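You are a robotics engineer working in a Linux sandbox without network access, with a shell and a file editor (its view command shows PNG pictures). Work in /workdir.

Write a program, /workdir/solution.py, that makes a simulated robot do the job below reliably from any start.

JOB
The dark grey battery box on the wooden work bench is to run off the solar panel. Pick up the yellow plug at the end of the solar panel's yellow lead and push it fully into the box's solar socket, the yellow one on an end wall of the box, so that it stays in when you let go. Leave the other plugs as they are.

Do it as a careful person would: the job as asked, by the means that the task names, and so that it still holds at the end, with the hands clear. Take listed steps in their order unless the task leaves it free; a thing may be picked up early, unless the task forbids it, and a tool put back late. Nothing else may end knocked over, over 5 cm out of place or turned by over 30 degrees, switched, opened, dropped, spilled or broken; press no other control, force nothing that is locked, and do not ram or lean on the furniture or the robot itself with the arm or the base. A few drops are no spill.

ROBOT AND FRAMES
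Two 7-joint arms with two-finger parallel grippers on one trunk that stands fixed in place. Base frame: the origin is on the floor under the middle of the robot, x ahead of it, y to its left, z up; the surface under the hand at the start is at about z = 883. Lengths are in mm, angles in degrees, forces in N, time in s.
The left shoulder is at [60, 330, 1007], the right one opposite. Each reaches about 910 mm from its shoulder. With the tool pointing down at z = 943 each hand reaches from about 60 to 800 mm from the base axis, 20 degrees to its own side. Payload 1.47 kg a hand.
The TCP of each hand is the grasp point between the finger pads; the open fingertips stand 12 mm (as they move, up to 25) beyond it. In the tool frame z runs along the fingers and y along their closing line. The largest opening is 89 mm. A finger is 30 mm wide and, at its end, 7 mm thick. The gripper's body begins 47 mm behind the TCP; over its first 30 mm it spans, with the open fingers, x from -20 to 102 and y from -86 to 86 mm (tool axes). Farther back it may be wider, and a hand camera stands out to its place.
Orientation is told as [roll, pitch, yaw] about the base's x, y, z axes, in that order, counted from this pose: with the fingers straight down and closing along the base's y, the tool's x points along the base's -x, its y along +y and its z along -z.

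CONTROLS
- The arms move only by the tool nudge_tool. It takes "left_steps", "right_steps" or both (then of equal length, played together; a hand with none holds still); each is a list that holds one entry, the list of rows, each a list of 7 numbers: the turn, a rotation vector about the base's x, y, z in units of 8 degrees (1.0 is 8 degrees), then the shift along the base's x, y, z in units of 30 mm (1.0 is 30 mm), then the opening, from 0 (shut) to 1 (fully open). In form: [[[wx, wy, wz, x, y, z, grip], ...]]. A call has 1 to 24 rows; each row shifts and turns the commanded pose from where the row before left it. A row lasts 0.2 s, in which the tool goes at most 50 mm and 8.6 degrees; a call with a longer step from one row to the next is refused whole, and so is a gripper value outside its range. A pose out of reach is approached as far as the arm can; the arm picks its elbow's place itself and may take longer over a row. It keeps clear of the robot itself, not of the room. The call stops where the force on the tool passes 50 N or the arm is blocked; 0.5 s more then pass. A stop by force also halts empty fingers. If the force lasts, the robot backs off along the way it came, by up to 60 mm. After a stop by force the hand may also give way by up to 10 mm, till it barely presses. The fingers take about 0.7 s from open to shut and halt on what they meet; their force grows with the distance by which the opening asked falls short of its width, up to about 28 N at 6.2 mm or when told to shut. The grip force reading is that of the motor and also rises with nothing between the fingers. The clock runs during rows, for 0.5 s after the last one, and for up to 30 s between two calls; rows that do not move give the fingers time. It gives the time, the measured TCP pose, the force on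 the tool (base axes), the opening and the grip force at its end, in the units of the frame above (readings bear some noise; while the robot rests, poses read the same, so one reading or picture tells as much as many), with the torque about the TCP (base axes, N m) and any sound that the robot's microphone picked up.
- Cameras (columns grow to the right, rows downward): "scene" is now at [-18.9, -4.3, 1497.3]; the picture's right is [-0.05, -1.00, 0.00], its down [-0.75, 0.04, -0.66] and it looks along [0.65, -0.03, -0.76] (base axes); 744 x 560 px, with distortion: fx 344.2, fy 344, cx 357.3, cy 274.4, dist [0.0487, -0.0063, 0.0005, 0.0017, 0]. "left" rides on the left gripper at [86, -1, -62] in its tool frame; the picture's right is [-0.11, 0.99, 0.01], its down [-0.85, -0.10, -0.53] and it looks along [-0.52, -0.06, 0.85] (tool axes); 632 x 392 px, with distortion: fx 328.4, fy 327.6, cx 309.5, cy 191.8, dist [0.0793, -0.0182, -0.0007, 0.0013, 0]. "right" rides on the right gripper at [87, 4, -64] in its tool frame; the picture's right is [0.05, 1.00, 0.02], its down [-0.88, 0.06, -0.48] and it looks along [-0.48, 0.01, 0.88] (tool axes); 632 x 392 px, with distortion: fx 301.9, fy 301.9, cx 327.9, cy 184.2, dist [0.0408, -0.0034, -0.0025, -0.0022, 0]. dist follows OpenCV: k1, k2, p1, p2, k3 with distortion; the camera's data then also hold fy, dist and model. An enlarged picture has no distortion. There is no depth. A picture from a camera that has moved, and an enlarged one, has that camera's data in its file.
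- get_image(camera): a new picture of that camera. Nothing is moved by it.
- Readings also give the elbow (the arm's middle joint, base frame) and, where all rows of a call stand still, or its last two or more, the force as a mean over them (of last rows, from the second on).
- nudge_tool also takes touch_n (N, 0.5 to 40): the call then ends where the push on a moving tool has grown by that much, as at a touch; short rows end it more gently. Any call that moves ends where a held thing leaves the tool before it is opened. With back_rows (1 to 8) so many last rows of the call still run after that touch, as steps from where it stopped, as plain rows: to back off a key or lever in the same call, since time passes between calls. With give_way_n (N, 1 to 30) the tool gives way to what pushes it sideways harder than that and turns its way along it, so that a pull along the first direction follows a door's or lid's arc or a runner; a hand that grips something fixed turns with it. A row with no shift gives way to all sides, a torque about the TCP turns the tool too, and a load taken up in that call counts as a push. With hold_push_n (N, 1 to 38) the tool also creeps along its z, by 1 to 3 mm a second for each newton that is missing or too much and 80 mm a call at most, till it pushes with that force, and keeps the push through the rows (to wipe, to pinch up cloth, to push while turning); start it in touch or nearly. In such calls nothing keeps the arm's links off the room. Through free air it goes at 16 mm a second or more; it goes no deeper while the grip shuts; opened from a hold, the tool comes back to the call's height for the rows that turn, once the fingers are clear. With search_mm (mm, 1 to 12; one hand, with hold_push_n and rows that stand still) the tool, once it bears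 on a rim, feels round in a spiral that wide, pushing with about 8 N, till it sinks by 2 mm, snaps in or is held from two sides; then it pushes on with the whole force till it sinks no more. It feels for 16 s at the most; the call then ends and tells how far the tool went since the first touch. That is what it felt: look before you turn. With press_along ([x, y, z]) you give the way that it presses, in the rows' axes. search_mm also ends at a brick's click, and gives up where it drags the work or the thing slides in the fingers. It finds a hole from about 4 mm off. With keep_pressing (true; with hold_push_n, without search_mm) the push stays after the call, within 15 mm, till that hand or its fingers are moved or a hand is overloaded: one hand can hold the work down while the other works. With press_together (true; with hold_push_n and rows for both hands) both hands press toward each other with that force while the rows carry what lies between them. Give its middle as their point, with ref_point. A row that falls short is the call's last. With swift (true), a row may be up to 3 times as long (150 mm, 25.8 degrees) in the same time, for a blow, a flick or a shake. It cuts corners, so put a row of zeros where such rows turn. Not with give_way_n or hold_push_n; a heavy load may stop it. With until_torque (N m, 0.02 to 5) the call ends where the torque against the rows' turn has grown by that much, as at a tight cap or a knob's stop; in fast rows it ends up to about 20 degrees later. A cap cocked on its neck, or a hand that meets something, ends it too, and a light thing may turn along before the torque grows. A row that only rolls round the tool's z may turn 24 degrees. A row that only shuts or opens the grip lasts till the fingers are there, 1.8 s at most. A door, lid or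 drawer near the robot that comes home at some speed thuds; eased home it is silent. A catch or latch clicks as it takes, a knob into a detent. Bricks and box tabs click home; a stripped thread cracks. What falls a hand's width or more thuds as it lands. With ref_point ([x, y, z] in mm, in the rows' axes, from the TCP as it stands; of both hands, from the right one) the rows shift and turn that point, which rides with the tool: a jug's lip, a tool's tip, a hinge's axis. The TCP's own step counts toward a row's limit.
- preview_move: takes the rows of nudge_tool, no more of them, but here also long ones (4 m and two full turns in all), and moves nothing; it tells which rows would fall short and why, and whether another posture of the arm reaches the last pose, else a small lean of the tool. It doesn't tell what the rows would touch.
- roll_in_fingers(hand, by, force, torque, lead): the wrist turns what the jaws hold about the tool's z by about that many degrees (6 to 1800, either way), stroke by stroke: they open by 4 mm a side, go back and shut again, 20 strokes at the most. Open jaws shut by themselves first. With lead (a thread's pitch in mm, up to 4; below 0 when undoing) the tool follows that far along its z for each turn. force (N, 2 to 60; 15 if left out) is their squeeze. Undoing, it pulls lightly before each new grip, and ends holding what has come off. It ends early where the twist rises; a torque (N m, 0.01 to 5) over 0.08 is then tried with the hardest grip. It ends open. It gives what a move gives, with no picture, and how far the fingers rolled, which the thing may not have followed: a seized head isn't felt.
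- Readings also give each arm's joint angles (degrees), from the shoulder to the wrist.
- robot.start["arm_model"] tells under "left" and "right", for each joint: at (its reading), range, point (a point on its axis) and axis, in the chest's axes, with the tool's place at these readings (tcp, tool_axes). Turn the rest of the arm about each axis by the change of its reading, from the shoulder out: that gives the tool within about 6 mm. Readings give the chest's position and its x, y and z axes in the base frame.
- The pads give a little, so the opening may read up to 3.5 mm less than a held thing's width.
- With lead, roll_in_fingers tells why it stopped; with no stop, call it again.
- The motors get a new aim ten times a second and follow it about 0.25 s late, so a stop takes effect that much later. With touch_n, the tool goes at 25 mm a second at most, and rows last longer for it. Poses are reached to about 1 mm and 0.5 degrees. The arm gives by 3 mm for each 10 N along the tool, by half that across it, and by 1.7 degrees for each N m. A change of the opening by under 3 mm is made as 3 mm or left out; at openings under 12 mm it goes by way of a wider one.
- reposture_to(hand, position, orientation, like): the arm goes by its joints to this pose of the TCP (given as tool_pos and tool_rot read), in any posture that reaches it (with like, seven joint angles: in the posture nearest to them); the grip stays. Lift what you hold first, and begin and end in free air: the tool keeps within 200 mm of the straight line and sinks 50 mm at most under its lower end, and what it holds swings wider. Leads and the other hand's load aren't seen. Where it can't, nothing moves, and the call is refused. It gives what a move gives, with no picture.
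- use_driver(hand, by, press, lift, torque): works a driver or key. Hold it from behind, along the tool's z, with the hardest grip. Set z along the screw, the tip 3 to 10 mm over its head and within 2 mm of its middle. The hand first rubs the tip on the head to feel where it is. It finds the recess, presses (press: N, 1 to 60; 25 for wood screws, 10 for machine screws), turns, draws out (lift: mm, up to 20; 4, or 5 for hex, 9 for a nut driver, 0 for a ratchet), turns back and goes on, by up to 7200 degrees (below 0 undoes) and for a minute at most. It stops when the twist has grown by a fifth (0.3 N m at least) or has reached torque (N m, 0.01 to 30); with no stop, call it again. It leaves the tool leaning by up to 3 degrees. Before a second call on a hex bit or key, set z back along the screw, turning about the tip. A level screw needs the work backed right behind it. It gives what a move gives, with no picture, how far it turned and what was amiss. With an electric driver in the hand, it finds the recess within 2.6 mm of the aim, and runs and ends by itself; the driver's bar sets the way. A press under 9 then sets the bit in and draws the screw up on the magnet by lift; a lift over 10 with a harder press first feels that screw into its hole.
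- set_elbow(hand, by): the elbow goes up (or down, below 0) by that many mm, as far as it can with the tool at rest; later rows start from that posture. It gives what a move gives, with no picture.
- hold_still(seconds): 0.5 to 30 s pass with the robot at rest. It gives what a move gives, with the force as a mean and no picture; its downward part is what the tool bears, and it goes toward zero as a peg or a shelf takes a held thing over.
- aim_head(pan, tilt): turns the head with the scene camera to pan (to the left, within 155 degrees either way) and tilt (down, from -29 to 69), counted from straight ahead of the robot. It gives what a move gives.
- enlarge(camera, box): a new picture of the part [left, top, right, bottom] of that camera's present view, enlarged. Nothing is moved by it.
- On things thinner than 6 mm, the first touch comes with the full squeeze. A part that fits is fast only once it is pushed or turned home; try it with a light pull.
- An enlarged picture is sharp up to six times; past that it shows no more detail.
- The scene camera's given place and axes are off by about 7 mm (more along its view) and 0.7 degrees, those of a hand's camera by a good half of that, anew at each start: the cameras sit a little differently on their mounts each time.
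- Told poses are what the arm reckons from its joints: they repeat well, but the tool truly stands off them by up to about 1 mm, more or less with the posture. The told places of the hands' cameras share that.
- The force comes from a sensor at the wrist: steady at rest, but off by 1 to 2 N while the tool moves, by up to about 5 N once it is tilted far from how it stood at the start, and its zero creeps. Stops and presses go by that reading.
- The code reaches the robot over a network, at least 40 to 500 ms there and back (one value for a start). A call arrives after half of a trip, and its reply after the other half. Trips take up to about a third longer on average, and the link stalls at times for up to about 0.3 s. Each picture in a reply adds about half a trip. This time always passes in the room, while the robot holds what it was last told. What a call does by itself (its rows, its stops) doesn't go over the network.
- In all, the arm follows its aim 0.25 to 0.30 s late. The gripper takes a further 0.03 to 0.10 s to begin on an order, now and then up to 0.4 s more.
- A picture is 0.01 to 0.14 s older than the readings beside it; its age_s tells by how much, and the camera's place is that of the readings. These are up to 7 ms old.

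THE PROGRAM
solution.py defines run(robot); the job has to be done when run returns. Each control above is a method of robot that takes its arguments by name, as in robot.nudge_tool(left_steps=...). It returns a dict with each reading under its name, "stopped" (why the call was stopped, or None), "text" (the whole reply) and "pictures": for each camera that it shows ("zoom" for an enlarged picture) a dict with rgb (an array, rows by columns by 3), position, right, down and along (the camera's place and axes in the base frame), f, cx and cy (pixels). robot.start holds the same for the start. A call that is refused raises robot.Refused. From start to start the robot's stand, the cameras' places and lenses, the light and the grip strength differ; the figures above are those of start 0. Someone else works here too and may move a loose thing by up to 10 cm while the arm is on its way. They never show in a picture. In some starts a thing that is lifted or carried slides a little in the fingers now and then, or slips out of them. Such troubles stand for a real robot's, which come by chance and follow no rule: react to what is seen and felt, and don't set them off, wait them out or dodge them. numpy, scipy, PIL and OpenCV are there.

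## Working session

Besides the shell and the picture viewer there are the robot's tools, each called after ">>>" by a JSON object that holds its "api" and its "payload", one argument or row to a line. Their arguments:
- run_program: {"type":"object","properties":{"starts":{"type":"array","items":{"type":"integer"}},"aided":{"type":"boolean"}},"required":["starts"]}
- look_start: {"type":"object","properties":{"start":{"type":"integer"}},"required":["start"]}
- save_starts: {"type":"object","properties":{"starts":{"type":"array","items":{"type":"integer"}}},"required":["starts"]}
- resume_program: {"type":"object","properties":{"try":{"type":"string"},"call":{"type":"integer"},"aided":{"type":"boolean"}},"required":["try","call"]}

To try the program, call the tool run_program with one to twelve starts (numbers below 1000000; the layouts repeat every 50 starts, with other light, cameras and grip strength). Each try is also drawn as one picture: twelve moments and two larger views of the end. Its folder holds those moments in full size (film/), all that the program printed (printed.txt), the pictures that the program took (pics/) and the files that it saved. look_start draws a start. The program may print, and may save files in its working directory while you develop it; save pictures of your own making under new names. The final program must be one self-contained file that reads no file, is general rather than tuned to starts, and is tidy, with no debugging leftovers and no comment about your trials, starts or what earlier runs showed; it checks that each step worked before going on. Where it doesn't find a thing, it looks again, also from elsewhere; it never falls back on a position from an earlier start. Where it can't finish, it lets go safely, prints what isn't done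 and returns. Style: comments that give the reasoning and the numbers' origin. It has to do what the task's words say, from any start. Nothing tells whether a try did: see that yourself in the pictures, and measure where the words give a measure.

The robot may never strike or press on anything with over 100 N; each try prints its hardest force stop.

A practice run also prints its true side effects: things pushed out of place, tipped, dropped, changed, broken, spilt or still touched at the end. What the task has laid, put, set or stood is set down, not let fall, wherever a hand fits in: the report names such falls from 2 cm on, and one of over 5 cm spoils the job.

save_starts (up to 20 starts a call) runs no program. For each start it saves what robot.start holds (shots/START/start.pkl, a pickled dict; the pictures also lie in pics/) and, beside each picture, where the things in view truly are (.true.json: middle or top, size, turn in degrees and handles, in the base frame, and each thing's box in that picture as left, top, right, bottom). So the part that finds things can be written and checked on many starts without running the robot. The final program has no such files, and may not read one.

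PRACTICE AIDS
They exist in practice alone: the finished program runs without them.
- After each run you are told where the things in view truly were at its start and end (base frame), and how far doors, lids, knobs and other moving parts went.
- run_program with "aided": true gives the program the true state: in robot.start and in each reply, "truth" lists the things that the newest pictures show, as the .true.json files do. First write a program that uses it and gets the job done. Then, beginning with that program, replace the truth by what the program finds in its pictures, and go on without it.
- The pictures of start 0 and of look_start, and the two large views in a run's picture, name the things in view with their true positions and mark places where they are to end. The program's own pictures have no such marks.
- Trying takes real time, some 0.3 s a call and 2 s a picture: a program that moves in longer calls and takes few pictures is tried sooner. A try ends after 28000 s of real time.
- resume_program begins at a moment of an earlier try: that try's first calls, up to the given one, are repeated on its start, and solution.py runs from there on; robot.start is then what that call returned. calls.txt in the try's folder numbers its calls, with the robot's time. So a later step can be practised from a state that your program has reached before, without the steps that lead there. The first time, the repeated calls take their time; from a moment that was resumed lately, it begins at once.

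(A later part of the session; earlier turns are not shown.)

>>> {"api": "run_program", "payload": {
  "starts": [30,31,32,33,34,1235,2338,3441,4544,5647,6749,7836]
}}

```text
start 30: the program ran to its end; ended at 151 s after 95 calls; force stops 0; side effects: none; picture: runs/035_start30/film.png
truly, at the start (base frame, mm): solar panel plug middle [573.0, 93.0, 890.0], turned -43.0 degrees; battery box solar socket middle [742.0, -127.0, 951.0], turned 0.0 degrees; solar panel lead middle [548.0, 94.0, 886.0]; water glass middle [542.0, 380.0, 934.0], turned -80.0 degrees; modem plug middle [418.0, -210.0, 889.0], turned 54.0 degrees; work light plug middle [469.0, -129.0, 889.0], turned 151.0 degrees; test lamp head middle [771.0, 248.0, 1350.0], turned to -0.0 degrees (shut 0.0, open 75.0)
truly, at the end (base frame, mm): solar panel plug middle [741.0, -107.0, 951.0], turned -174.0 degrees; battery box solar socket middle [742.0, -127.0, 951.0], turned 0.0 degrees; work light lead middle [632.0, -13.0, 886.0]; solar panel lead middle [641.0, 47.0, 896.0]; red charger plug middle [604.0, -88.0, 889.0], turned 167.0 degrees; work light plug middle [469.0, -129.0, 889.0], turned 151.0 degrees; red charger lead middle [746.0, -62.0, 886.0]; modem plug middle [418.0, -210.0, 889.0], turned 54.0 degrees; battery box middle [704.0, -267.0, 956.0], turned -90.0 degrees; battery box switch middle [640.0, -293.0, 987.0], turned to -13.0 degrees (shut -13.0, open 13.0); battery box lid middle [706.0, -263.0, 1041.0], turned to -0.0 degrees (shut 0.0, open 112.0); battery box handle middle [728.0, -262.0, 1054.0], turned to -0.0 degrees (shut 0.0, open 90.0); work light switch middle [860.0, -11.0, 911.0], turned to -13.0 degrees (shut -13.0, open 13.0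); work light middle [875.0, -11.0, 973.0], turned -90.0 degrees; fan plug middle [541.0, -346.0, 889.0], turned -180.0 degrees; solar panel middle [772.0, 248.0, 892.0], turned -90.0 degrees
truly, parts that move: test lamp head turns from 0 (shut) to 75 (open) degrees: -0 at the start, -0 to -0 on the way, -0 at the end; battery box switch turns from -13 (shut) to 13 (open) degrees: -13 at the start, -13 to -13 on the way, -13 at the end; battery box lid turns from 0 (shut) to 112 (open) degrees: -0 at the start, -0 to -0 on the way, -0 at the end; battery box handle turns from 0 (shut) to 90 (open) degrees: -0 at the start, -0 to -0 on the way, -0 at the end; work light switch turns from -13 (shut) to 13 (open) degrees: -13 at the start, -13 to -13 on the way, -13 at the end; test lamp switch turns from -13 (shut) to 13 (open) degrees: -13 at the start, -13 to -13 on the way, -13 at the end
Laying the plug where it can be picked up.
Done: the yellow plug is home in the solar socket.

start 31: the program ran to its end; ended at 142 s after 95 calls; force stops 0; side effects: none; picture: runs/035_start31/film.png
truly, at the start (base frame, mm): solar panel plug middle [619.0, 20.0, 891.0], turned -134.0 degrees; battery box solar socket middle [766.0, -189.0, 954.0], turned -3.0 degrees; solar panel lead middle [629.0, 88.0, 888.0]; work light plug middle [537.0, -171.0, 891.0], turned -174.0 degrees; water glass middle [605.0, 336.0, 936.0], turned -86.0 degrees; modem plug middle [564.0, -270.0, 891.0], turned -59.0 degrees; battery box switch middle [654.0, -348.0, 989.0], turned to -13.0 degrees (shut -13.0, open 13.0); red charger plug middle [630.0, -163.0, 891.0], turned -161.0 degrees; battery box lid middle [721.0, -323.0, 1043.0], turned to -0.0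 degrees (shut 0.0, open 112.0); work light lead middle [664.0, -72.0, 888.0]
truly, at the end (base frame, mm): solar panel plug middle [767.0, -169.0, 954.0], turned -13.0 degrees; battery box solar socket middle [766.0, -189.0, 954.0], turned -3.0 degrees; work light lead middle [664.0, -72.0, 888.0]; red charger plug middle [630.0, -163.0, 891.0], turned -161.0 degrees; work light plug middle [537.0, -171.0, 891.0], turned -174.0 degrees; solar panel lead middle [693.0, 5.0, 898.0]; red charger lead middle [775.0, -130.0, 889.0]; modem plug middle [564.0, -270.0, 891.0], turned -59.0 degrees; battery box middle [719.0, -326.0, 959.0], turned -93.0 degrees; battery box switch middle [654.0, -348.0, 989.0], turned to -13.0 degrees (shut -13.0, open 13.0); battery box lid middle [721.0, -323.0, 1043.0], turned to -0.0 degrees (shut 0.0, open 112.0); battery box handle middle [744.0, -323.0, 1056.0], turned to -0.0 degrees (shut 0.0, open 90.0); work light switch middle [891.0, -81.0, 914.0], turned to -13.0 degrees (shut -13.0, open 13.0); work light middle [906.0, -82.0, 975.0], turned -93.0 degrees; fan plug middle [531.0, -413.0, 891.0], turned 135.0 degrees; solar panel middle [820.0, 184.0, 895.0], turned -93.0 degrees
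truly, parts that move: battery box switch turns from -13 (shut) to 13 (open) degrees: -13 at the start, -13 to -13 on the way, -13 at the end; battery box lid turns from 0 (shut) to 112 (open) degrees: -0 at the start, -0 to -0 on the way, -0 at the end; battery box handle turns from 0 (shut) to 90 (open) degrees: -0 at the start, -0 to -0 on the way, -0 at the end; work light switch turns from -13 (shut) to 13 (open) degrees: -13 at the start, -13 to -13 on the way, -13 at the end; test lamp switch turns from -13 (shut) to 13 (open) degrees: -13 at the start, -13 to -13 on the way, -13 at the end
Laying the plug where it can be picked up.
Done: the yellow plug is home in the solar socket.

start 32: the program ran to its end; ended at 164 s after 110 calls; force stops 0; side effects: none; picture: runs/035_start32/film.png
truly, at the start (base frame, mm): solar panel plug middle [553.0, 101.0, 879.0], turned -105.0 degrees; battery box solar socket middle [790.0, -96.0, 941.0], turned 2.0 degrees; modem plug middle [494.0, -179.0, 879.0], turned 38.0 degrees; work light plug middle [544.0, -98.0, 879.0], turned -176.0 degrees; solar panel lead middle [585.0, 163.0, 876.0]; battery box switch middle [692.0, -264.0, 976.0], turned to -13.0 degrees (shut -13.0, open 13.0); red charger plug middle [615.0, -50.0, 879.0], turned -128.0 degrees; battery box lid middle [757.0, -233.0, 1031.0], turned to -0.0 degrees (shut 0.0, open 112.0)
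truly, at the end (base frame, mm): solar panel plug middle [789.0, -76.0, 941.0], turned -13.0 degrees; battery box solar socket middle [790.0, -96.0, 941.0], turned 2.0 degrees; red charger plug middle [615.0, -50.0, 879.0], turned -128.0 degrees; work light lead middle [678.0, 7.0, 876.0]; solar panel lead middle [691.0, 87.0, 886.0]; work light plug middle [544.0, -98.0, 879.0], turned -176.0 degrees; red charger lead middle [771.0, -49.0, 876.0]; modem plug middle [494.0, -179.0, 879.0], turned 38.0 degrees; battery box middle [755.0, -236.0, 946.0], turned -88.0 degrees; battery box switch middle [692.0, -264.0, 976.0], turned to -13.0 degrees (shut -13.0, open 13.0); battery box lid middle [757.0, -233.0, 1031.0], turned to -0.0 degrees (shut 0.0, open 112.0); battery box handle middle [779.0, -231.0, 1044.0], turned to -0.0 degrees (shut 0.0, open 90.0); work light switch middle [905.0, 22.0, 901.0], turned to -13.0 degrees (shut -13.0, open 13.0); work light middle [920.0, 23.0, 963.0], turned -88.0 degrees; solar panel middle [812.0, 280.0, 882.0], turned -88.0 degrees; fan plug middle [604.0, -363.0, 879.0], turned -141.0 degrees
truly, parts that move: battery box switch turns from -13 (shut) to 13 (open) degrees: -13 at the start, -13 to -13 on the way, -13 at the end; battery box lid turns from 0 (shut) to 112 (open) degrees: -0 at the start, -0 to -0 on the way, -0 at the end; test lamp switch turns from -13 (shut) to 13 (open) degrees: -13 at the start, -13 to -13 on the way, -13 at the end; work light switch turns from -13 (shut) to 13 (open) degrees: -13 at the start, -13 to -13 on the way, -13 at the end; battery box handle turns from 0 (shut) to 90 (open) degrees: -0 at the start, -0 to -0 on the way, -0 at the end
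Laying the plug where it can be picked up.
Done: the yellow plug is home in the solar socket.

start 33: the program ran to its end; ended at 185 s after 117 calls; force stops 0; side effects: none; picture: runs/035_start33/film.png
truly, at the start (base frame, mm): solar panel plug middle [514.0, 120.0, 892.0], turned -113.0 degrees; battery box solar socket middle [757.0, -73.0, 955.0], turned 4.0 degrees; modem plug middle [438.0, -156.0, 892.0], turned -4.0 degrees; work light plug middle [474.0, -51.0, 892.0], turned 162.0 degrees; battery box switch middle [667.0, -245.0, 990.0], turned to -13.0 degrees (shut -13.0, open 13.0); red charger plug middle [620.0, -82.0, 892.0], turned -105.0 degrees; battery box lid middle [731.0, -211.0, 1044.0], turned to -0.0 degrees (shut 0.0, open 112.0); solar panel lead middle [534.0, 172.0, 889.0]; battery box handle middle [753.0, -208.0, 1057.0], turned to -0.0 degrees (shut 0.0, open 90.0); fan plug middle [605.0, -319.0, 892.0], turned -149.0 degrees; battery box middle [729.0, -215.0, 960.0], turned -86.0 degrees; test lamp head middle [760.0, 304.0, 1353.0], turned to -0.0 degrees (shut 0.0, open 75.0); modem lead middle [517.0, -433.0, 889.0]; water glass middle [531.0, 423.0, 937.0], turned -49.0 degrees
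truly, at the end (base frame, mm): solar panel plug middle [756.0, -56.0, 954.0], turned -148.0 degrees; battery box solar socket middle [757.0, -75.0, 955.0], turned 4.0 degrees; work light lead middle [637.0, 58.0, 889.0]; solar panel lead middle [646.0, 104.0, 899.0]; work light plug middle [474.0, -51.0, 892.0], turned 164.0 degrees; red charger plug middle [620.0, -82.0, 892.0], turned -105.0 degrees; red charger lead middle [744.0, -33.0, 889.0]; modem plug middle [438.0, -156.0, 892.0], turned -4.0 degrees; battery box middle [729.0, -218.0, 960.0], turned -86.0 degrees; battery box switch middle [667.0, -248.0, 990.0], turned to -13.0 degrees (shut -13.0, open 13.0); battery box lid middle [731.0, -214.0, 1044.0], turned to -0.0 degrees (shut 0.0, open 112.0); battery box handle middle [753.0, -211.0, 1057.0], turned to -0.0 degrees (shut 0.0, open 90.0); work light switch middle [867.0, 51.0, 915.0], turned to -13.0 degrees (shut -13.0, open 13.0); work light middle [882.0, 52.0, 976.0], turned -86.0 degrees; solar panel middle [761.0, 304.0, 896.0], turned -86.0 degrees; modem lead middle [517.0, -433.0, 889.0]
truly, parts that move: battery box switch turns from -13 (shut) to 13 (open) degrees: -13 at the start, -13 to -13 on the way, -13 at the end; battery box lid turns from 0 (shut) to 112 (open) degrees: -0 at the start, -0 to -0 on the way, -0 at the end; battery box handle turns from 0 (shut) to 90 (open) degrees: -0 at the start, -0 to -0 on the way, -0 at the end; test lamp head turns from 0 (shut) to 75 (open) degrees: -0 at the start, -0 to -0 on the way, -0 at the end; test lamp switch turns from -13 (shut) to 13 (open) degrees: -13 at the start, -13 to -13 on the way, -13 at the end; work light switch turns from -13 (shut) to 13 (open) degrees: -13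 at the start, -13 to -13 on the way, -13 at the end
Laying the plug where it can be picked up.
Done: the yellow plug is home in the solar socket.

start 34: the program ran to its end; ended at 103 s after 75 calls; force stops 0; side effects: none; picture: runs/035_start34/film.png
truly, at the start (base frame, mm): solar panel plug middle [517.0, 67.0, 893.0], turned -42.0 degrees; battery box solar socket middle [745.0, -127.0, 955.0], turned -3.0 degrees; modem plug middle [489.0, -146.0, 893.0], turned 17.0 degrees; red charger plug middle [537.0, -127.0, 893.0], turned 138.0 degrees; work light plug middle [507.0, -63.0, 893.0], turned 158.0 degrees; battery box switch middle [635.0, -287.0, 990.0], turned to -13.0 degrees (shut -13.0, open 13.0); battery box lid middle [702.0, -261.0, 1045.0], turned to -0.0 degrees (shut 0.0, open 112.0); battery box handle middle [724.0, -261.0, 1058.0], turned to -0.0 degrees (shut 0.0, open 90.0); modem lead middle [510.0, -433.0, 890.0]; fan plug middle [599.0, -356.0, 893.0], turned -159.0 degrees; battery box middle [700.0, -265.0, 960.0], turned -93.0 degrees; fan lead middle [608.0, -374.0, 890.0]
truly, at the end (base frame, mm): solar panel plug middle [746.0, -107.0, 955.0], turned -162.0 degrees; battery box solar socket middle [746.0, -127.0, 955.0], turned -3.0 degrees; work light plug middle [507.0, -63.0, 893.0], turned 158.0 degrees; work light lead middle [650.0, 6.0, 890.0]; red charger plug middle [537.0, -127.0, 893.0], turned 138.0 degrees; solar panel lead middle [676.0, 74.0, 901.0]; modem plug middle [489.0, -146.0, 893.0], turned 17.0 degrees; red charger lead middle [749.0, -94.0, 890.0]; battery box middle [700.0, -265.0, 960.0], turned -93.0 degrees; battery box switch middle [635.0, -287.0, 990.0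], turned to -13.0 degrees (shut -13.0, open 13.0); battery box lid middle [702.0, -261.0, 1045.0], turned to -0.0 degrees (shut 0.0, open 112.0); battery box handle middle [724.0, -261.0, 1058.0], turned to -0.0 degrees (shut 0.0, open 90.0); work light switch middle [870.0, -18.0, 915.0], turned to -13.0 degrees (shut -13.0, open 13.0); work light middle [885.0, -19.0, 977.0], turned -93.0 degrees; modem lead middle [510.0, -433.0, 890.0]; solar panel middle [796.0, 246.0, 896.0], turned -93.0 degrees
truly, parts that move: battery box switch turns from -13 (shut) to 13 (open) degrees: -13 at the start, -13 to -13 on the way, -13 at the end; battery box lid turns from 0 (shut) to 112 (open) degrees: -0 at the start, -0 to -0 on the way, -0 at the end; battery box handle turns from 0 (shut) to 90 (open) degrees: -0 at the start, -0 to -0 on the way, -0 at the end; work light switch turns from -13 (shut) to 13 (open) degrees: -13 at the start, -13 to -13 on the way, -13 at the end; test lamp switch turns from -13 (shut) to 13 (open) degrees: -13 at the start, -13 to -13 on the way, -13 at the end
Done: the yellow plug is home in the solar socket.

start 1235: the program ran to its end; ended at 114 s after 74 calls; force stops 0; side effects: none; picture: runs/035_start1235/film.png
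truly, at the start (base frame, mm): solar panel plug middle [519.0, -17.0, 879.0], turned -85.0 degrees; battery box solar socket middle [762.0, -190.0, 941.0], turned -2.0 degrees; solar panel lead middle [602.0, 79.0, 876.0]; modem plug middle [429.0, -263.0, 879.0], turned -21.0 degrees; work light plug middle [550.0, -156.0, 879.0], turned 161.0 degrees; water glass middle [615.0, 322.0, 923.0], turned -113.0 degrees; work light lead middle [662.0, -69.0, 876.0]; red charger plug middle [626.0, -152.0, 879.0], turned 171.0 degrees
truly, at the end (base frame, mm): solar panel plug middle [762.0, -170.0, 941.0], turned -167.0 degrees; battery box solar socket middle [762.0, -190.0, 941.0], turned -2.0 degrees; work light lead middle [662.0, -69.0, 876.0]; work light plug middle [550.0, -156.0, 879.0], turned 161.0 degrees; red charger plug middle [626.0, -152.0, 879.0], turned 171.0 degrees; solar panel lead middle [681.0, 7.0, 887.0]; red charger lead middle [785.0, -133.0, 876.0]; battery box middle [719.0, -328.0, 946.0], turned -92.0 degrees; modem plug middle [429.0, -263.0, 879.0], turned -21.0 degrees; battery box switch middle [654.0, -352.0, 976.0], turned to -13.0 degrees (shut -13.0, open 13.0); battery box lid middle [721.0, -325.0, 1031.0], turned to -0.0 degrees (shut 0.0, open 112.0); battery box handle middle [743.0, -324.0, 1044.0], turned to -0.0 degrees (shut 0.0, open 90.0); work light switch middle [884.0, -79.0, 901.0], turned to -13.0 degrees (shut -13.0, open 13.0); work light middle [899.0, -79.0, 963.0], turned -92.0 degrees; fan plug middle [511.0, -409.0, 879.0], turned 164.0 degrees; solar panel middle [806.0, 184.0, 882.0], turned -92.0 degrees
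truly, parts that move: battery box switch turns from -13 (shut) to 13 (open) degrees: -13 at the start, -13 to -13 on the way, -13 at the end; battery box lid turns from 0 (shut) to 112 (open) degrees: -0 at the start, -0 to -0 on the way, -0 at the end; battery box handle turns from 0 (shut) to 90 (open) degrees: -0 at the start, -0 to -0 on the way, -0 at the end; test lamp switch turns from -13 (shut) to 13 (open) degrees: -13 at the start, -13 to -13 on the way, -13 at the end; work light switch turns from -13 (shut) to 13 (open) degrees: -13 at the start, -13 to -13 on the way, -13 at the end
Done: the yellow plug is home in the solar socket.

start 2338: the program ran to its end; ended at 186 s after 119 calls; force stops 0; side effects: none; picture: runs/035_start2338/film.png
truly, at the start (base frame, mm): solar panel plug middle [500.0, 25.0, 876.0], turned -114.0 degrees; battery box solar socket middle [737.0, -140.0, 938.0], turned 0.0 degrees; modem plug middle [453.0, -205.0, 876.0], turned -55.0 degrees; work light plug middle [489.0, -79.0, 876.0], turned -153.0 degrees; red charger plug middle [545.0, -97.0, 876.0], turned 136.0 degrees; battery box switch middle [633.0, -304.0, 973.0], turned to -13.0 degrees (shut -13.0, open 13.0); fan plug middle [547.0, -308.0, 876.0], turned -135.0 degrees; battery box lid middle [699.0, -276.0, 1028.0], turned to -0.0 degrees (shut 0.0, open 112.0); battery box handle middle [721.0, -275.0, 1041.0], turned to -0.0 degrees (shut 0.0, open 90.0); modem lead middle [454.0, -469.0, 873.0]; fan lead middle [604.0, -355.0, 873.0]; battery box middle [697.0, -279.0, 943.0], turned -90.0 degrees; work light lead middle [624.0, -14.0, 873.0]
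truly, at the end (base frame, mm): solar panel plug middle [737.0, -120.0, 938.0], turned -13.0 degrees; battery box solar socket middle [737.0, -140.0, 938.0], turned 0.0 degrees; work light lead middle [624.0, -14.0, 873.0]; red charger plug middle [545.0, -97.0, 876.0], turned 136.0 degrees; work light plug middle [489.0, -79.0, 876.0], turned -153.0 degrees; solar panel lead middle [656.0, 59.0, 884.0]; modem plug middle [453.0, -205.0, 876.0], turned -55.0 degrees; red charger lead middle [753.0, -82.0, 873.0]; battery box middle [698.0, -279.0, 943.0], turned -90.0 degrees; battery box switch middle [633.0, -304.0, 973.0], turned to -13.0 degrees (shut -13.0, open 13.0); battery box lid middle [699.0, -276.0, 1028.0], turned to -0.0 degrees (shut 0.0, open 112.0); fan plug middle [547.0, -308.0, 876.0], turned -135.0 degrees; battery box handle middle [722.0, -275.0, 1041.0], turned to -0.0 degrees (shut 0.0, open 90.0); work light switch middle [856.0, -25.0, 898.0], turned to -13.0 degrees (shut -13.0, open 13.0); work light middle [871.0, -25.0, 960.0], turned -90.0 degrees; solar panel middle [771.0, 235.0, 879.0], turned -90.0 degrees
truly, parts that move: battery box switch turns from -13 (shut) to 13 (open) degrees: -13 at the start, -13 to -13 on the way, -13 at the end; battery box lid turns from 0 (shut) to 112 (open) degrees: -0 at the start, -0 to -0 on the way, -0 at the end; battery box handle turns from 0 (shut) to 90 (open) degrees: -0 at the start, -0 to -0 on the way, -0 at the end; work light switch turns from -13 (shut) to 13 (open) degrees: -13 at the start, -13 to -13 on the way, -13 at the end; test lamp switch turns from -13 (shut) to 13 (open) degrees: -13 at the start, -13 to -13 on the way, -13 at the end
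Laying the plug where it can be picked up.
Laying the plug where it can be picked up.
Done: the yellow plug is home in the solar socket.

start 3441: the program ran to its end; ended at 195 s after 102 calls; force stops 0; side effects: none; picture: runs/035_start3441/film.png
truly, at the start (base frame, mm): solar panel plug middle [505.0, 128.0, 894.0], turned -57.0 degrees; battery box solar socket middle [749.0, -80.0, 956.0], turned 4.0 degrees; work light plug middle [510.0, -130.0, 894.0], turned 180.0 degrees; modem plug middle [518.0, -171.0, 894.0], turned -46.0 degrees; solar panel lead middle [534.0, 167.0, 891.0]; battery box switch middle [657.0, -251.0, 992.0], turned to -13.0 degrees (shut -13.0, open 13.0); red charger plug middle [542.0, -58.0, 894.0], turned 175.0 degrees; water glass middle [522.0, 409.0, 939.0], turned -119.0 degrees; battery box lid middle [721.0, -219.0, 1046.0], turned to -0.0 degrees (shut 0.0, open 112.0); battery box handle middle [743.0, -216.0, 1059.0], turned to -0.0 degrees (shut 0.0, open 90.0); modem lead middle [506.0, -439.0, 891.0]; fan plug middle [609.0, -352.0, 894.0], turned 175.0 degrees; work light lead middle [637.0, 9.0, 891.0]; test lamp head middle [758.0, 296.0, 1355.0], turned to -0.0 degrees (shut 0.0, open 75.0); battery box middle [719.0, -222.0, 961.0], turned -86.0 degrees
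truly, at the end (base frame, mm): solar panel plug middle [748.0, -61.0, 956.0], turned -169.0 degrees; battery box solar socket middle [749.0, -80.0, 956.0], turned 4.0 degrees; red charger plug middle [542.0, -58.0, 894.0], turned 175.0 degrees; work light lead middle [637.0, 9.0, 891.0]; solar panel lead middle [639.0, 101.0, 901.0]; work light plug middle [510.0, -130.0, 894.0], turned 180.0 degrees; modem plug middle [518.0, -171.0, 894.0], turned -46.0 degrees; red charger lead middle [740.0, -45.0, 891.0]; battery box middle [719.0, -222.0, 961.0], turned -86.0 degrees; battery box switch middle [657.0, -251.0, 992.0], turned to -13.0 degrees (shut -13.0, open 13.0); battery box lid middle [721.0, -218.0, 1046.0], turned to -0.0 degrees (shut 0.0, open 112.0); battery box handle middle [743.0, -216.0, 1059.0], turned to -0.0 degrees (shut 0.0, open 90.0); work light switch middle [861.0, 42.0, 916.0], turned to -13.0 degrees (shut -13.0, open 13.0); work light middle [876.0, 43.0, 978.0], turned -86.0 degrees; modem lead middle [506.0, -439.0, 891.0]; solar panel middle [759.0, 296.0, 897.0], turned -86.0 degrees
truly, parts that move: battery box switch turns from -13 (shut) to 13 (open) degrees: -13 at the start, -13 to -13 on the way, -13 at the end; battery box lid turns from 0 (shut) to 112 (open) degrees: -0 at the start, -0 to -0 on the way, -0 at the end; battery box handle turns from 0 (shut) to 90 (open) degrees: -0 at the start, -0 to -0 on the way, -0 at the end; test lamp head turns from 0 (shut) to 75 (open) degrees: -0 at the start, -0 to -0 on the way, -0 at the end; battery box latch turns from 0 (shut) to 80 (open) degrees: -0 at the start, -0 to -0 on the way, -0 at the end; work light switch turns from -13 (shut) to 13 (open) degrees: -13 at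 the start, -13 to -13 on the way, -13 at the end; test lamp switch turns from -13 (shut) to 13 (open) degrees: -13 at the start, -13 to -13 on the way, -13 at the end
Setback: stopped in row 6 (left hand): the held thing left the tool; the commanded pose is now the measured one.
Done: the yellow plug is home in the solar socket.

start 4544: the program ran to its end; ended at 152 s after 98 calls; force stops 0; side effects: none; picture: runs/035_start4544/film.png
truly, at the start (base frame, mm): solar panel plug middle [512.0, -13.0, 890.0], turned -138.0 degrees; battery box solar socket middle [763.0, -189.0, 953.0], turned -3.0 degrees; modem plug middle [466.0, -273.0, 890.0], turned -52.0 degrees; work light plug middle [512.0, -119.0, 890.0], turned 164.0 degrees; fan plug middle [533.0, -362.0, 890.0], turned 161.0 degrees; red charger plug middle [599.0, -157.0, 890.0], turned 159.0 degrees; battery box switch middle [651.0, -348.0, 988.0], turned to -13.0 degrees (shut -13.0, open 13.0); battery box lid middle [719.0, -323.0, 1042.0], turned to -0.0 degrees (shut 0.0, open 112.0); battery box handle middle [741.0, -323.0, 1055.0], turned to -0.0 degrees (shut 0.0, open 90.0)
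truly, at the end (base frame, mm): solar panel plug middle [765.0, -169.0, 953.0], turned -16.0 degrees; battery box solar socket middle [763.0, -189.0, 953.0], turned -3.0 degrees; work light plug middle [512.0, -119.0, 890.0], turned 164.0 degrees; work light lead middle [668.0, -69.0, 887.0]; red charger plug middle [599.0, -157.0, 890.0], turned 159.0 degrees; solar panel lead middle [689.0, -5.0, 898.0]; red charger lead middle [768.0, -169.0, 888.0]; modem plug middle [466.0, -273.0, 890.0], turned -52.0 degrees; battery box middle [717.0, -326.0, 958.0], turned -93.0 degrees; battery box switch middle [651.0, -348.0, 988.0], turned to -13.0 degrees (shut -13.0, open 13.0); battery box lid middle [719.0, -322.0, 1042.0], turned to -0.0 degrees (shut 0.0, open 112.0); battery box handle middle [741.0, -323.0, 1055.0], turned to -0.0 degrees (shut 0.0, open 90.0); fan plug middle [533.0, -362.0, 890.0], turned 161.0 degrees; work light middle [904.0, -81.0, 974.0], turned -93.0 degrees; fan lead middle [632.0, -381.0, 887.0]; solar panel middle [817.0, 184.0, 894.0], turned -93.0 degrees
truly, parts that move: battery box switch turns from -13 (shut) to 13 (open) degrees: -13 at the start, -13 to -13 on the way, -13 at the end; battery box lid turns from 0 (shut) to 112 (open) degrees: -0 at the start, -0 to -0 on the way, -0 at the end; battery box handle turns from 0 (shut) to 90 (open) degrees: -0 at the start, -0 to -0 on the way, -0 at the end; work light switch turns from -13 (shut) to 13 (open) degrees: -13 at the start, -13 to -13 on the way, -13 at the end; test lamp switch turns from -13 (shut) to 13 (open) degrees: -13 at the start, -13 to -13 on the way, -13 at the end
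Laying the plug where it can be picked up.
Done: the yellow plug is home in the solar socket.

start 5647: the program ran to its end; ended at 248 s after 143 calls; force stops 0; side effects: none; picture: runs/035_start5647/film.png
truly, at the start (base frame, mm): solar panel plug middle [540.0, 114.0, 878.0], turned -117.0 degrees; battery box solar socket middle [751.0, -118.0, 940.0], turned -2.0 degrees; solar panel lead middle [586.0, 165.0, 875.0]; work light plug middle [495.0, -143.0, 878.0], turned 152.0 degrees; modem plug middle [475.0, -246.0, 878.0], turned -33.0 degrees; battery box switch middle [642.0, -279.0, 975.0], turned to -13.0 degrees (shut -13.0, open 13.0); battery box lid middle [709.0, -252.0, 1030.0], turned to -0.0 degrees (shut 0.0, open 112.0); battery box handle middle [731.0, -252.0, 1043.0], turned to -0.0 degrees (shut 0.0, open 90.0); water glass middle [599.0, 396.0, 922.0], turned -106.0 degrees; fan plug middle [541.0, -292.0, 878.0], turned -140.0 degrees; red charger plug middle [606.0, -98.0, 878.0], turned -174.0 degrees; work light lead middle [648.0, -15.0, 875.0]
truly, at the end (base frame, mm): solar panel plug middle [752.0, -98.0, 940.0], turned -15.0 degrees; battery box solar socket middle [751.0, -117.0, 940.0], turned -2.0 degrees; work light lead middle [648.0, -15.0, 875.0]; solar panel lead middle [664.0, 67.0, 883.0]; red charger plug middle [606.0, -98.0, 878.0], turned -174.0 degrees; work light plug middle [495.0, -143.0, 878.0], turned 152.0 degrees; red charger lead middle [760.0, -61.0, 875.0]; battery box middle [707.0, -255.0, 945.0], turned -92.0 degrees; modem plug middle [475.0, -246.0, 878.0], turned -33.0 degrees; battery box switch middle [642.0, -278.0, 975.0], turned to -13.0 degrees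 (shut -13.0, open 13.0); battery box lid middle [709.0, -252.0, 1030.0], turned to -0.0 degrees (shut 0.0, open 112.0); battery box handle middle [731.0, -252.0, 1043.0], turned to -0.0 degrees (shut 0.0, open 90.0); fan plug middle [541.0, -292.0, 878.0], turned -140.0 degrees; work light switch middle [874.0, -7.0, 900.0], turned to -13.0 degrees (shut -13.0, open 13.0); work light middle [889.0, -8.0, 962.0], turned -92.0 degrees; solar panel middle [798.0, 256.0, 881.0], turned -92.0 degrees
truly, parts that move: battery box switch turns from -13 (shut) to 13 (open) degrees: -13 at the start, -13 to -13 on the way, -13 at the end; battery box lid turns from 0 (shut) to 112 (open) degrees: -0 at the start, -0 to -0 on the way, -0 at the end; battery box handle turns from 0 (shut) to 90 (open) degrees: -0 at the start, -0 to -0 on the way, -0 at the end; work light switch turns from -13 (shut) to 13 (open) degrees: -13 at the start, -13 to -13 on the way, -13 at the end; test lamp switch turns from -13 (shut) to 13 (open) degrees: -13 at the start, -13 to -13 on the way, -13 at the end
Laying the plug where it can be picked up.
Setback: the plug has slid too far in the fingers.
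Done: the yellow plug is home in the solar socket.

start 6749: the program ran to its end; ended at 227 s after 129 calls; force stops 0; side effects: none; picture: runs/035_start6749/film.png
truly, at the start (base frame, mm): solar panel plug middle [534.0, 76.0, 885.0], turned -49.0 degrees; battery box solar socket middle [744.0, -145.0, 948.0], turned -3.0 degrees; solar panel lead middle [582.0, 123.0, 882.0]; work light plug middle [501.0, -127.0, 885.0], turned 174.0 degrees; modem plug middle [501.0, -189.0, 885.0], turned -41.0 degrees; battery box switch middle [632.0, -304.0, 983.0], turned to -13.0 degrees (shut -13.0, open 13.0); work light lead middle [644.0, -17.0, 882.0]; battery box lid middle [699.0, -279.0, 1037.0], turned to -0.0 degrees (shut 0.0, open 112.0); battery box handle middle [721.0, -279.0, 1050.0], turned to -0.0 degrees (shut 0.0, open 90.0); red charger plug middle [609.0, -169.0, 885.0], turned -170.0 degrees
truly, at the end (base frame, mm): solar panel plug middle [744.0, -128.0, 947.0], turned -165.0 degrees; battery box solar socket middle [743.0, -148.0, 948.0], turned -3.0 degrees; work light lead middle [644.0, -17.0, 882.0]; solar panel lead middle [665.0, 50.0, 893.0]; work light plug middle [501.0, -127.0, 885.0], turned 174.0 degrees; red charger plug middle [609.0, -169.0, 885.0], turned -170.0 degrees; modem plug middle [501.0, -189.0, 885.0], turned -41.0 degrees; red charger lead middle [746.0, -97.0, 882.0]; battery box middle [697.0, -285.0, 953.0], turned -93.0 degrees; battery box switch middle [632.0, -307.0, 983.0], turned to -13.0 degrees (shut -13.0, open 13.0); battery box lid middle [699.0, -282.0, 1037.0], turned to -0.0 degrees (shut 0.0, open 112.0); battery box handle middle [722.0, -282.0, 1050.0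], turned to -0.0 degrees (shut 0.0, open 90.0); work light switch middle [870.0, -37.0, 907.0], turned to -13.0 degrees (shut -13.0, open 13.0); work light middle [885.0, -38.0, 969.0], turned -93.0 degrees; solar panel middle [799.0, 227.0, 889.0], turned -93.0 degrees; fan plug middle [590.0, -385.0, 886.0], turned -154.0 degrees
truly, parts that move: battery box switch turns from -13 (shut) to 13 (open) degrees: -13 at the start, -13 to -13 on the way, -13 at the end; battery box lid turns from 0 (shut) to 112 (open) degrees: -0 at the start, -0 to -0 on the way, -0 at the end; battery box handle turns from 0 (shut) to 90 (open) degrees: -0 at the start, -0 to -0 on the way, -0 at the end; work light switch turns from -13 (shut) to 13 (open) degrees: -13 at the start, -13 to -13 on the way, -13 at the end; test lamp switch turns from -13 (shut) to 13 (open) degrees: -13 at the start, -13 to -13 on the way, -13 at the end
Setback: stopped in row 4 (left hand): the held thing left the tool; the commanded pose is now the measured one.
Setback: stopped in row 4 (left hand): the held thing left the tool; the commanded pose is now the measured one.
Done: the yellow plug is home in the solar socket.

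start 7836: the program ran to its end; ended at 279 s after 146 calls; force stops 0; side effects: none; picture: runs/035_start7836/film.png
truly, at the start (base frame, mm): solar panel plug middle [606.0, 101.0, 883.0], turned -130.0 degrees; battery box solar socket middle [810.0, -109.0, 946.0], turned 6.0 degrees; modem plug middle [489.0, -225.0, 883.0], turned -25.0 degrees
truly, at the end (base frame, mm): solar panel plug middle [808.0, -89.0, 946.0], turned -171.0 degrees; battery box solar socket middle [810.0, -108.0, 946.0], turned 7.0 degrees; work light lead middle [692.0, -3.0, 880.0]; solar panel lead middle [693.0, 60.0, 889.0]; red charger plug middle [654.0, -105.0, 883.0], turned -120.0 degrees; work light plug middle [567.0, -147.0, 883.0], turned 179.0 degrees; red charger lead middle [788.0, -82.0, 881.0]; modem plug middle [489.0, -225.0, 883.0], turned -25.0 degrees; battery box middle [787.0, -252.0, 951.0], turned -83.0 degrees; battery box switch middle [727.0, -284.0, 981.0], turned to -13.0 degrees (shut -13.0, open 13.0); battery box lid middle [789.0, -248.0, 1035.0], turned to -0.0 degrees (shut 0.0, open 112.0); battery box handle middle [811.0, -244.0, 1048.0], turned to -0.0 degrees (shut 0.0, open 90.0); work light switch middle [916.0, 19.0, 906.0], turned to -13.0 degrees (shut -13.0, open 13.0); work light middle [930.0, 21.0, 967.0], turned -84.0 degrees; solar panel middle [801.0, 268.0, 887.0], turned -84.0 degrees; test lamp switch middle [947.0, 93.0, 1122.0], turned to -13.0 degrees (shut -13.0, open 13.0)
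truly, parts that move: battery box switch turns from -13 (shut) to 13 (open) degrees: -13 at the start, -13 to -13 on the way, -13 at the end; test lamp switch turns from -13 (shut) to 13 (open) degrees: -13 at the start, -13 to -13 on the way, -13 at the end; work light switch turns from -13 (shut) to 13 (open) degrees: -13 at the start, -13 to -13 on the way, -13 at the end; battery box lid turns from 0 (shut) to 112 (open) degrees: -0 at the start, -0 to -0 on the way, -0 at the end; battery box handle turns from 0 (shut) to 90 (open) degrees: -0 at the start, -0 to -0 on the way, -0 at the end
Laying the plug where it can be picked up.
Setback: stopped in row 4 (left hand): the held thing left the tool; the commanded pose is now the measured one.
Setback: stopped in row 4 (left hand): the held thing left the tool; the commanded pose is now the measured one.
Done: the yellow plug is home in the solar socket.
```

```bash
cd /workdir && for d in runs/035_*; do echo $d $(ls $d/pics/*.png | tail -1) $(grep -c -i snap $d/calls.txt); done; ls runs/035_start30 runs/035_start30/film; head -c 1500 runs/035_start7836/calls.txt
python - <<'E'
import glob,cv2,numpy as np
ims=[]
for d in sorted(glob.glob('runs/035_*'),key=lambda s:int(s.split('start')[1])):
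    f=sorted(glob.glob(d+'/pics/*.png'))[-1]
    im=cv2.resize(cv2.imread(f),(480,298))
    cv2.putText(im,d.split('_')[1],(6,22),0,0.7,(255,255,255),2)
    ims.append(im)
cv2.imwrite('pics/final12.png',np.vstack([np.hstack(ims[i:i+3]) for i in range(0,12,3)]))
E
```

```text
runs/035_start1235 runs/035_start1235/pics/089_zoom.png 0
runs/035_start2338 runs/035_start2338/pics/142_zoom.png 0
runs/035_start30 runs/035_start30/pics/114_zoom.png 0
runs/035_start31 runs/035_start31/pics/114_zoom.png 0
runs/035_start32 runs/035_start32/pics/131_zoom.png 0
runs/035_start33 runs/035_start33/pics/139_zoom.png 0
runs/035_start34 runs/035_start34/pics/088_zoom.png 0
runs/035_start3441 runs/035_start3441/pics/124_zoom.png 0
runs/035_start4544 runs/035_start4544/pics/117_zoom.png 0
runs/035_start5647 runs/035_start5647/pics/173_zoom.png 0
runs/035_start6749 runs/035_start6749/pics/156_zoom.png 0
runs/035_start7836 runs/035_start7836/pics/176_zoom.png 0
runs/035_start30:
calls.txt
film
film.png
pics
printed.txt
solution.py

runs/035_start30/film:
00_0s.png
01_12s.png
02_35s.png
03_47s.png
04_58s.png
05_70s.png
06_80s.png
07_94s.png
08_107s.png
09_119s.png
10_136s.png
11_151s.png
1 1.6 s nudge_tool
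2 1.8 s enlarge
3 4.7 s nudge_tool
4 6.0 s set_elbow
5 7.7 s nudge_tool
6 8.0 s enlarge
7 10.6 s nudge_tool
8 12.0 s aim_head
9 12.2 s enlarge
10 16.3 s nudge_tool
11 16.6 s enlarge
12 17.1 s enlarge
13 29.1 s nudge_tool
14 30.5 s aim_head
15 30.8 s enlarge
16 34.5 s aim_head
17 34.9 s enlarge
18 39.8 s nudge_tool
19 42.4 s nudge_tool
20 43.9 s nudge_tool
21 44.2 s enlarge
22 46.0 s nudge_tool
23 47.1 s nudge_tool
24 50.5 s nudge_tool
25 51.7 s nudge_tool
26 53.0 s nudge_tool
27 54.2 s nudge_tool
28 55.5 s nudge_tool
29 56.8 s nudge_tool
30 58.0 s nudge_tool
31 59.2 s nudge_tool
32 60.5 s nudge_tool
33 61.7 s nudge_tool
34 63.0 s nudge_tool
35 66.3 s nudge_tool
36 67.6 s nudge_tool
37 68.9 s nudge_tool
38 71.8 s nudge_tool
39 74.6 s nudge_tool
40 77.3 s nudge_tool
41 78.6 s aim_head
42 78.8 s enlarge
43 84.8 s nudge_tool
44 85.1 s enlarge
45 89.0 s nudge_tool
46 89.2 s enlarge
47 90.6 s nudge_tool
48 93.9 s nudge_tool
49 95.2 s nudge_tool
50 98.0 s nudge_tool
51 101.0 s nudge_tool
52 101.3 s enlarge
53 104.0 s nudge_tool
54 106.5 s nudge_tool
55 108.5 s nudge_tool
56 110.3 s nudge_tool
57 112.7 s nudge_tool
58 116.6 s nudge_tool
59 119.0 s nudge_tool
60 120.5 s nudge_tool
61 123.6 s nudge_tool
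62 126.4 s nudge_tool
63 127.6 s set_elbow
64 128.9 s aim_head
65 129.2 s enlarge
66 135.3 s nudge_tool
67 135.6 s enlarge
68 138.6 s nudge_tool
69 138.9 s enlarge
70 141.0 s nudge_tool
71 144.6 s nudge_tool
72 145.9 s nudge_tool
73 148.8 s nudge_tool
74 152.6 s nudge
```

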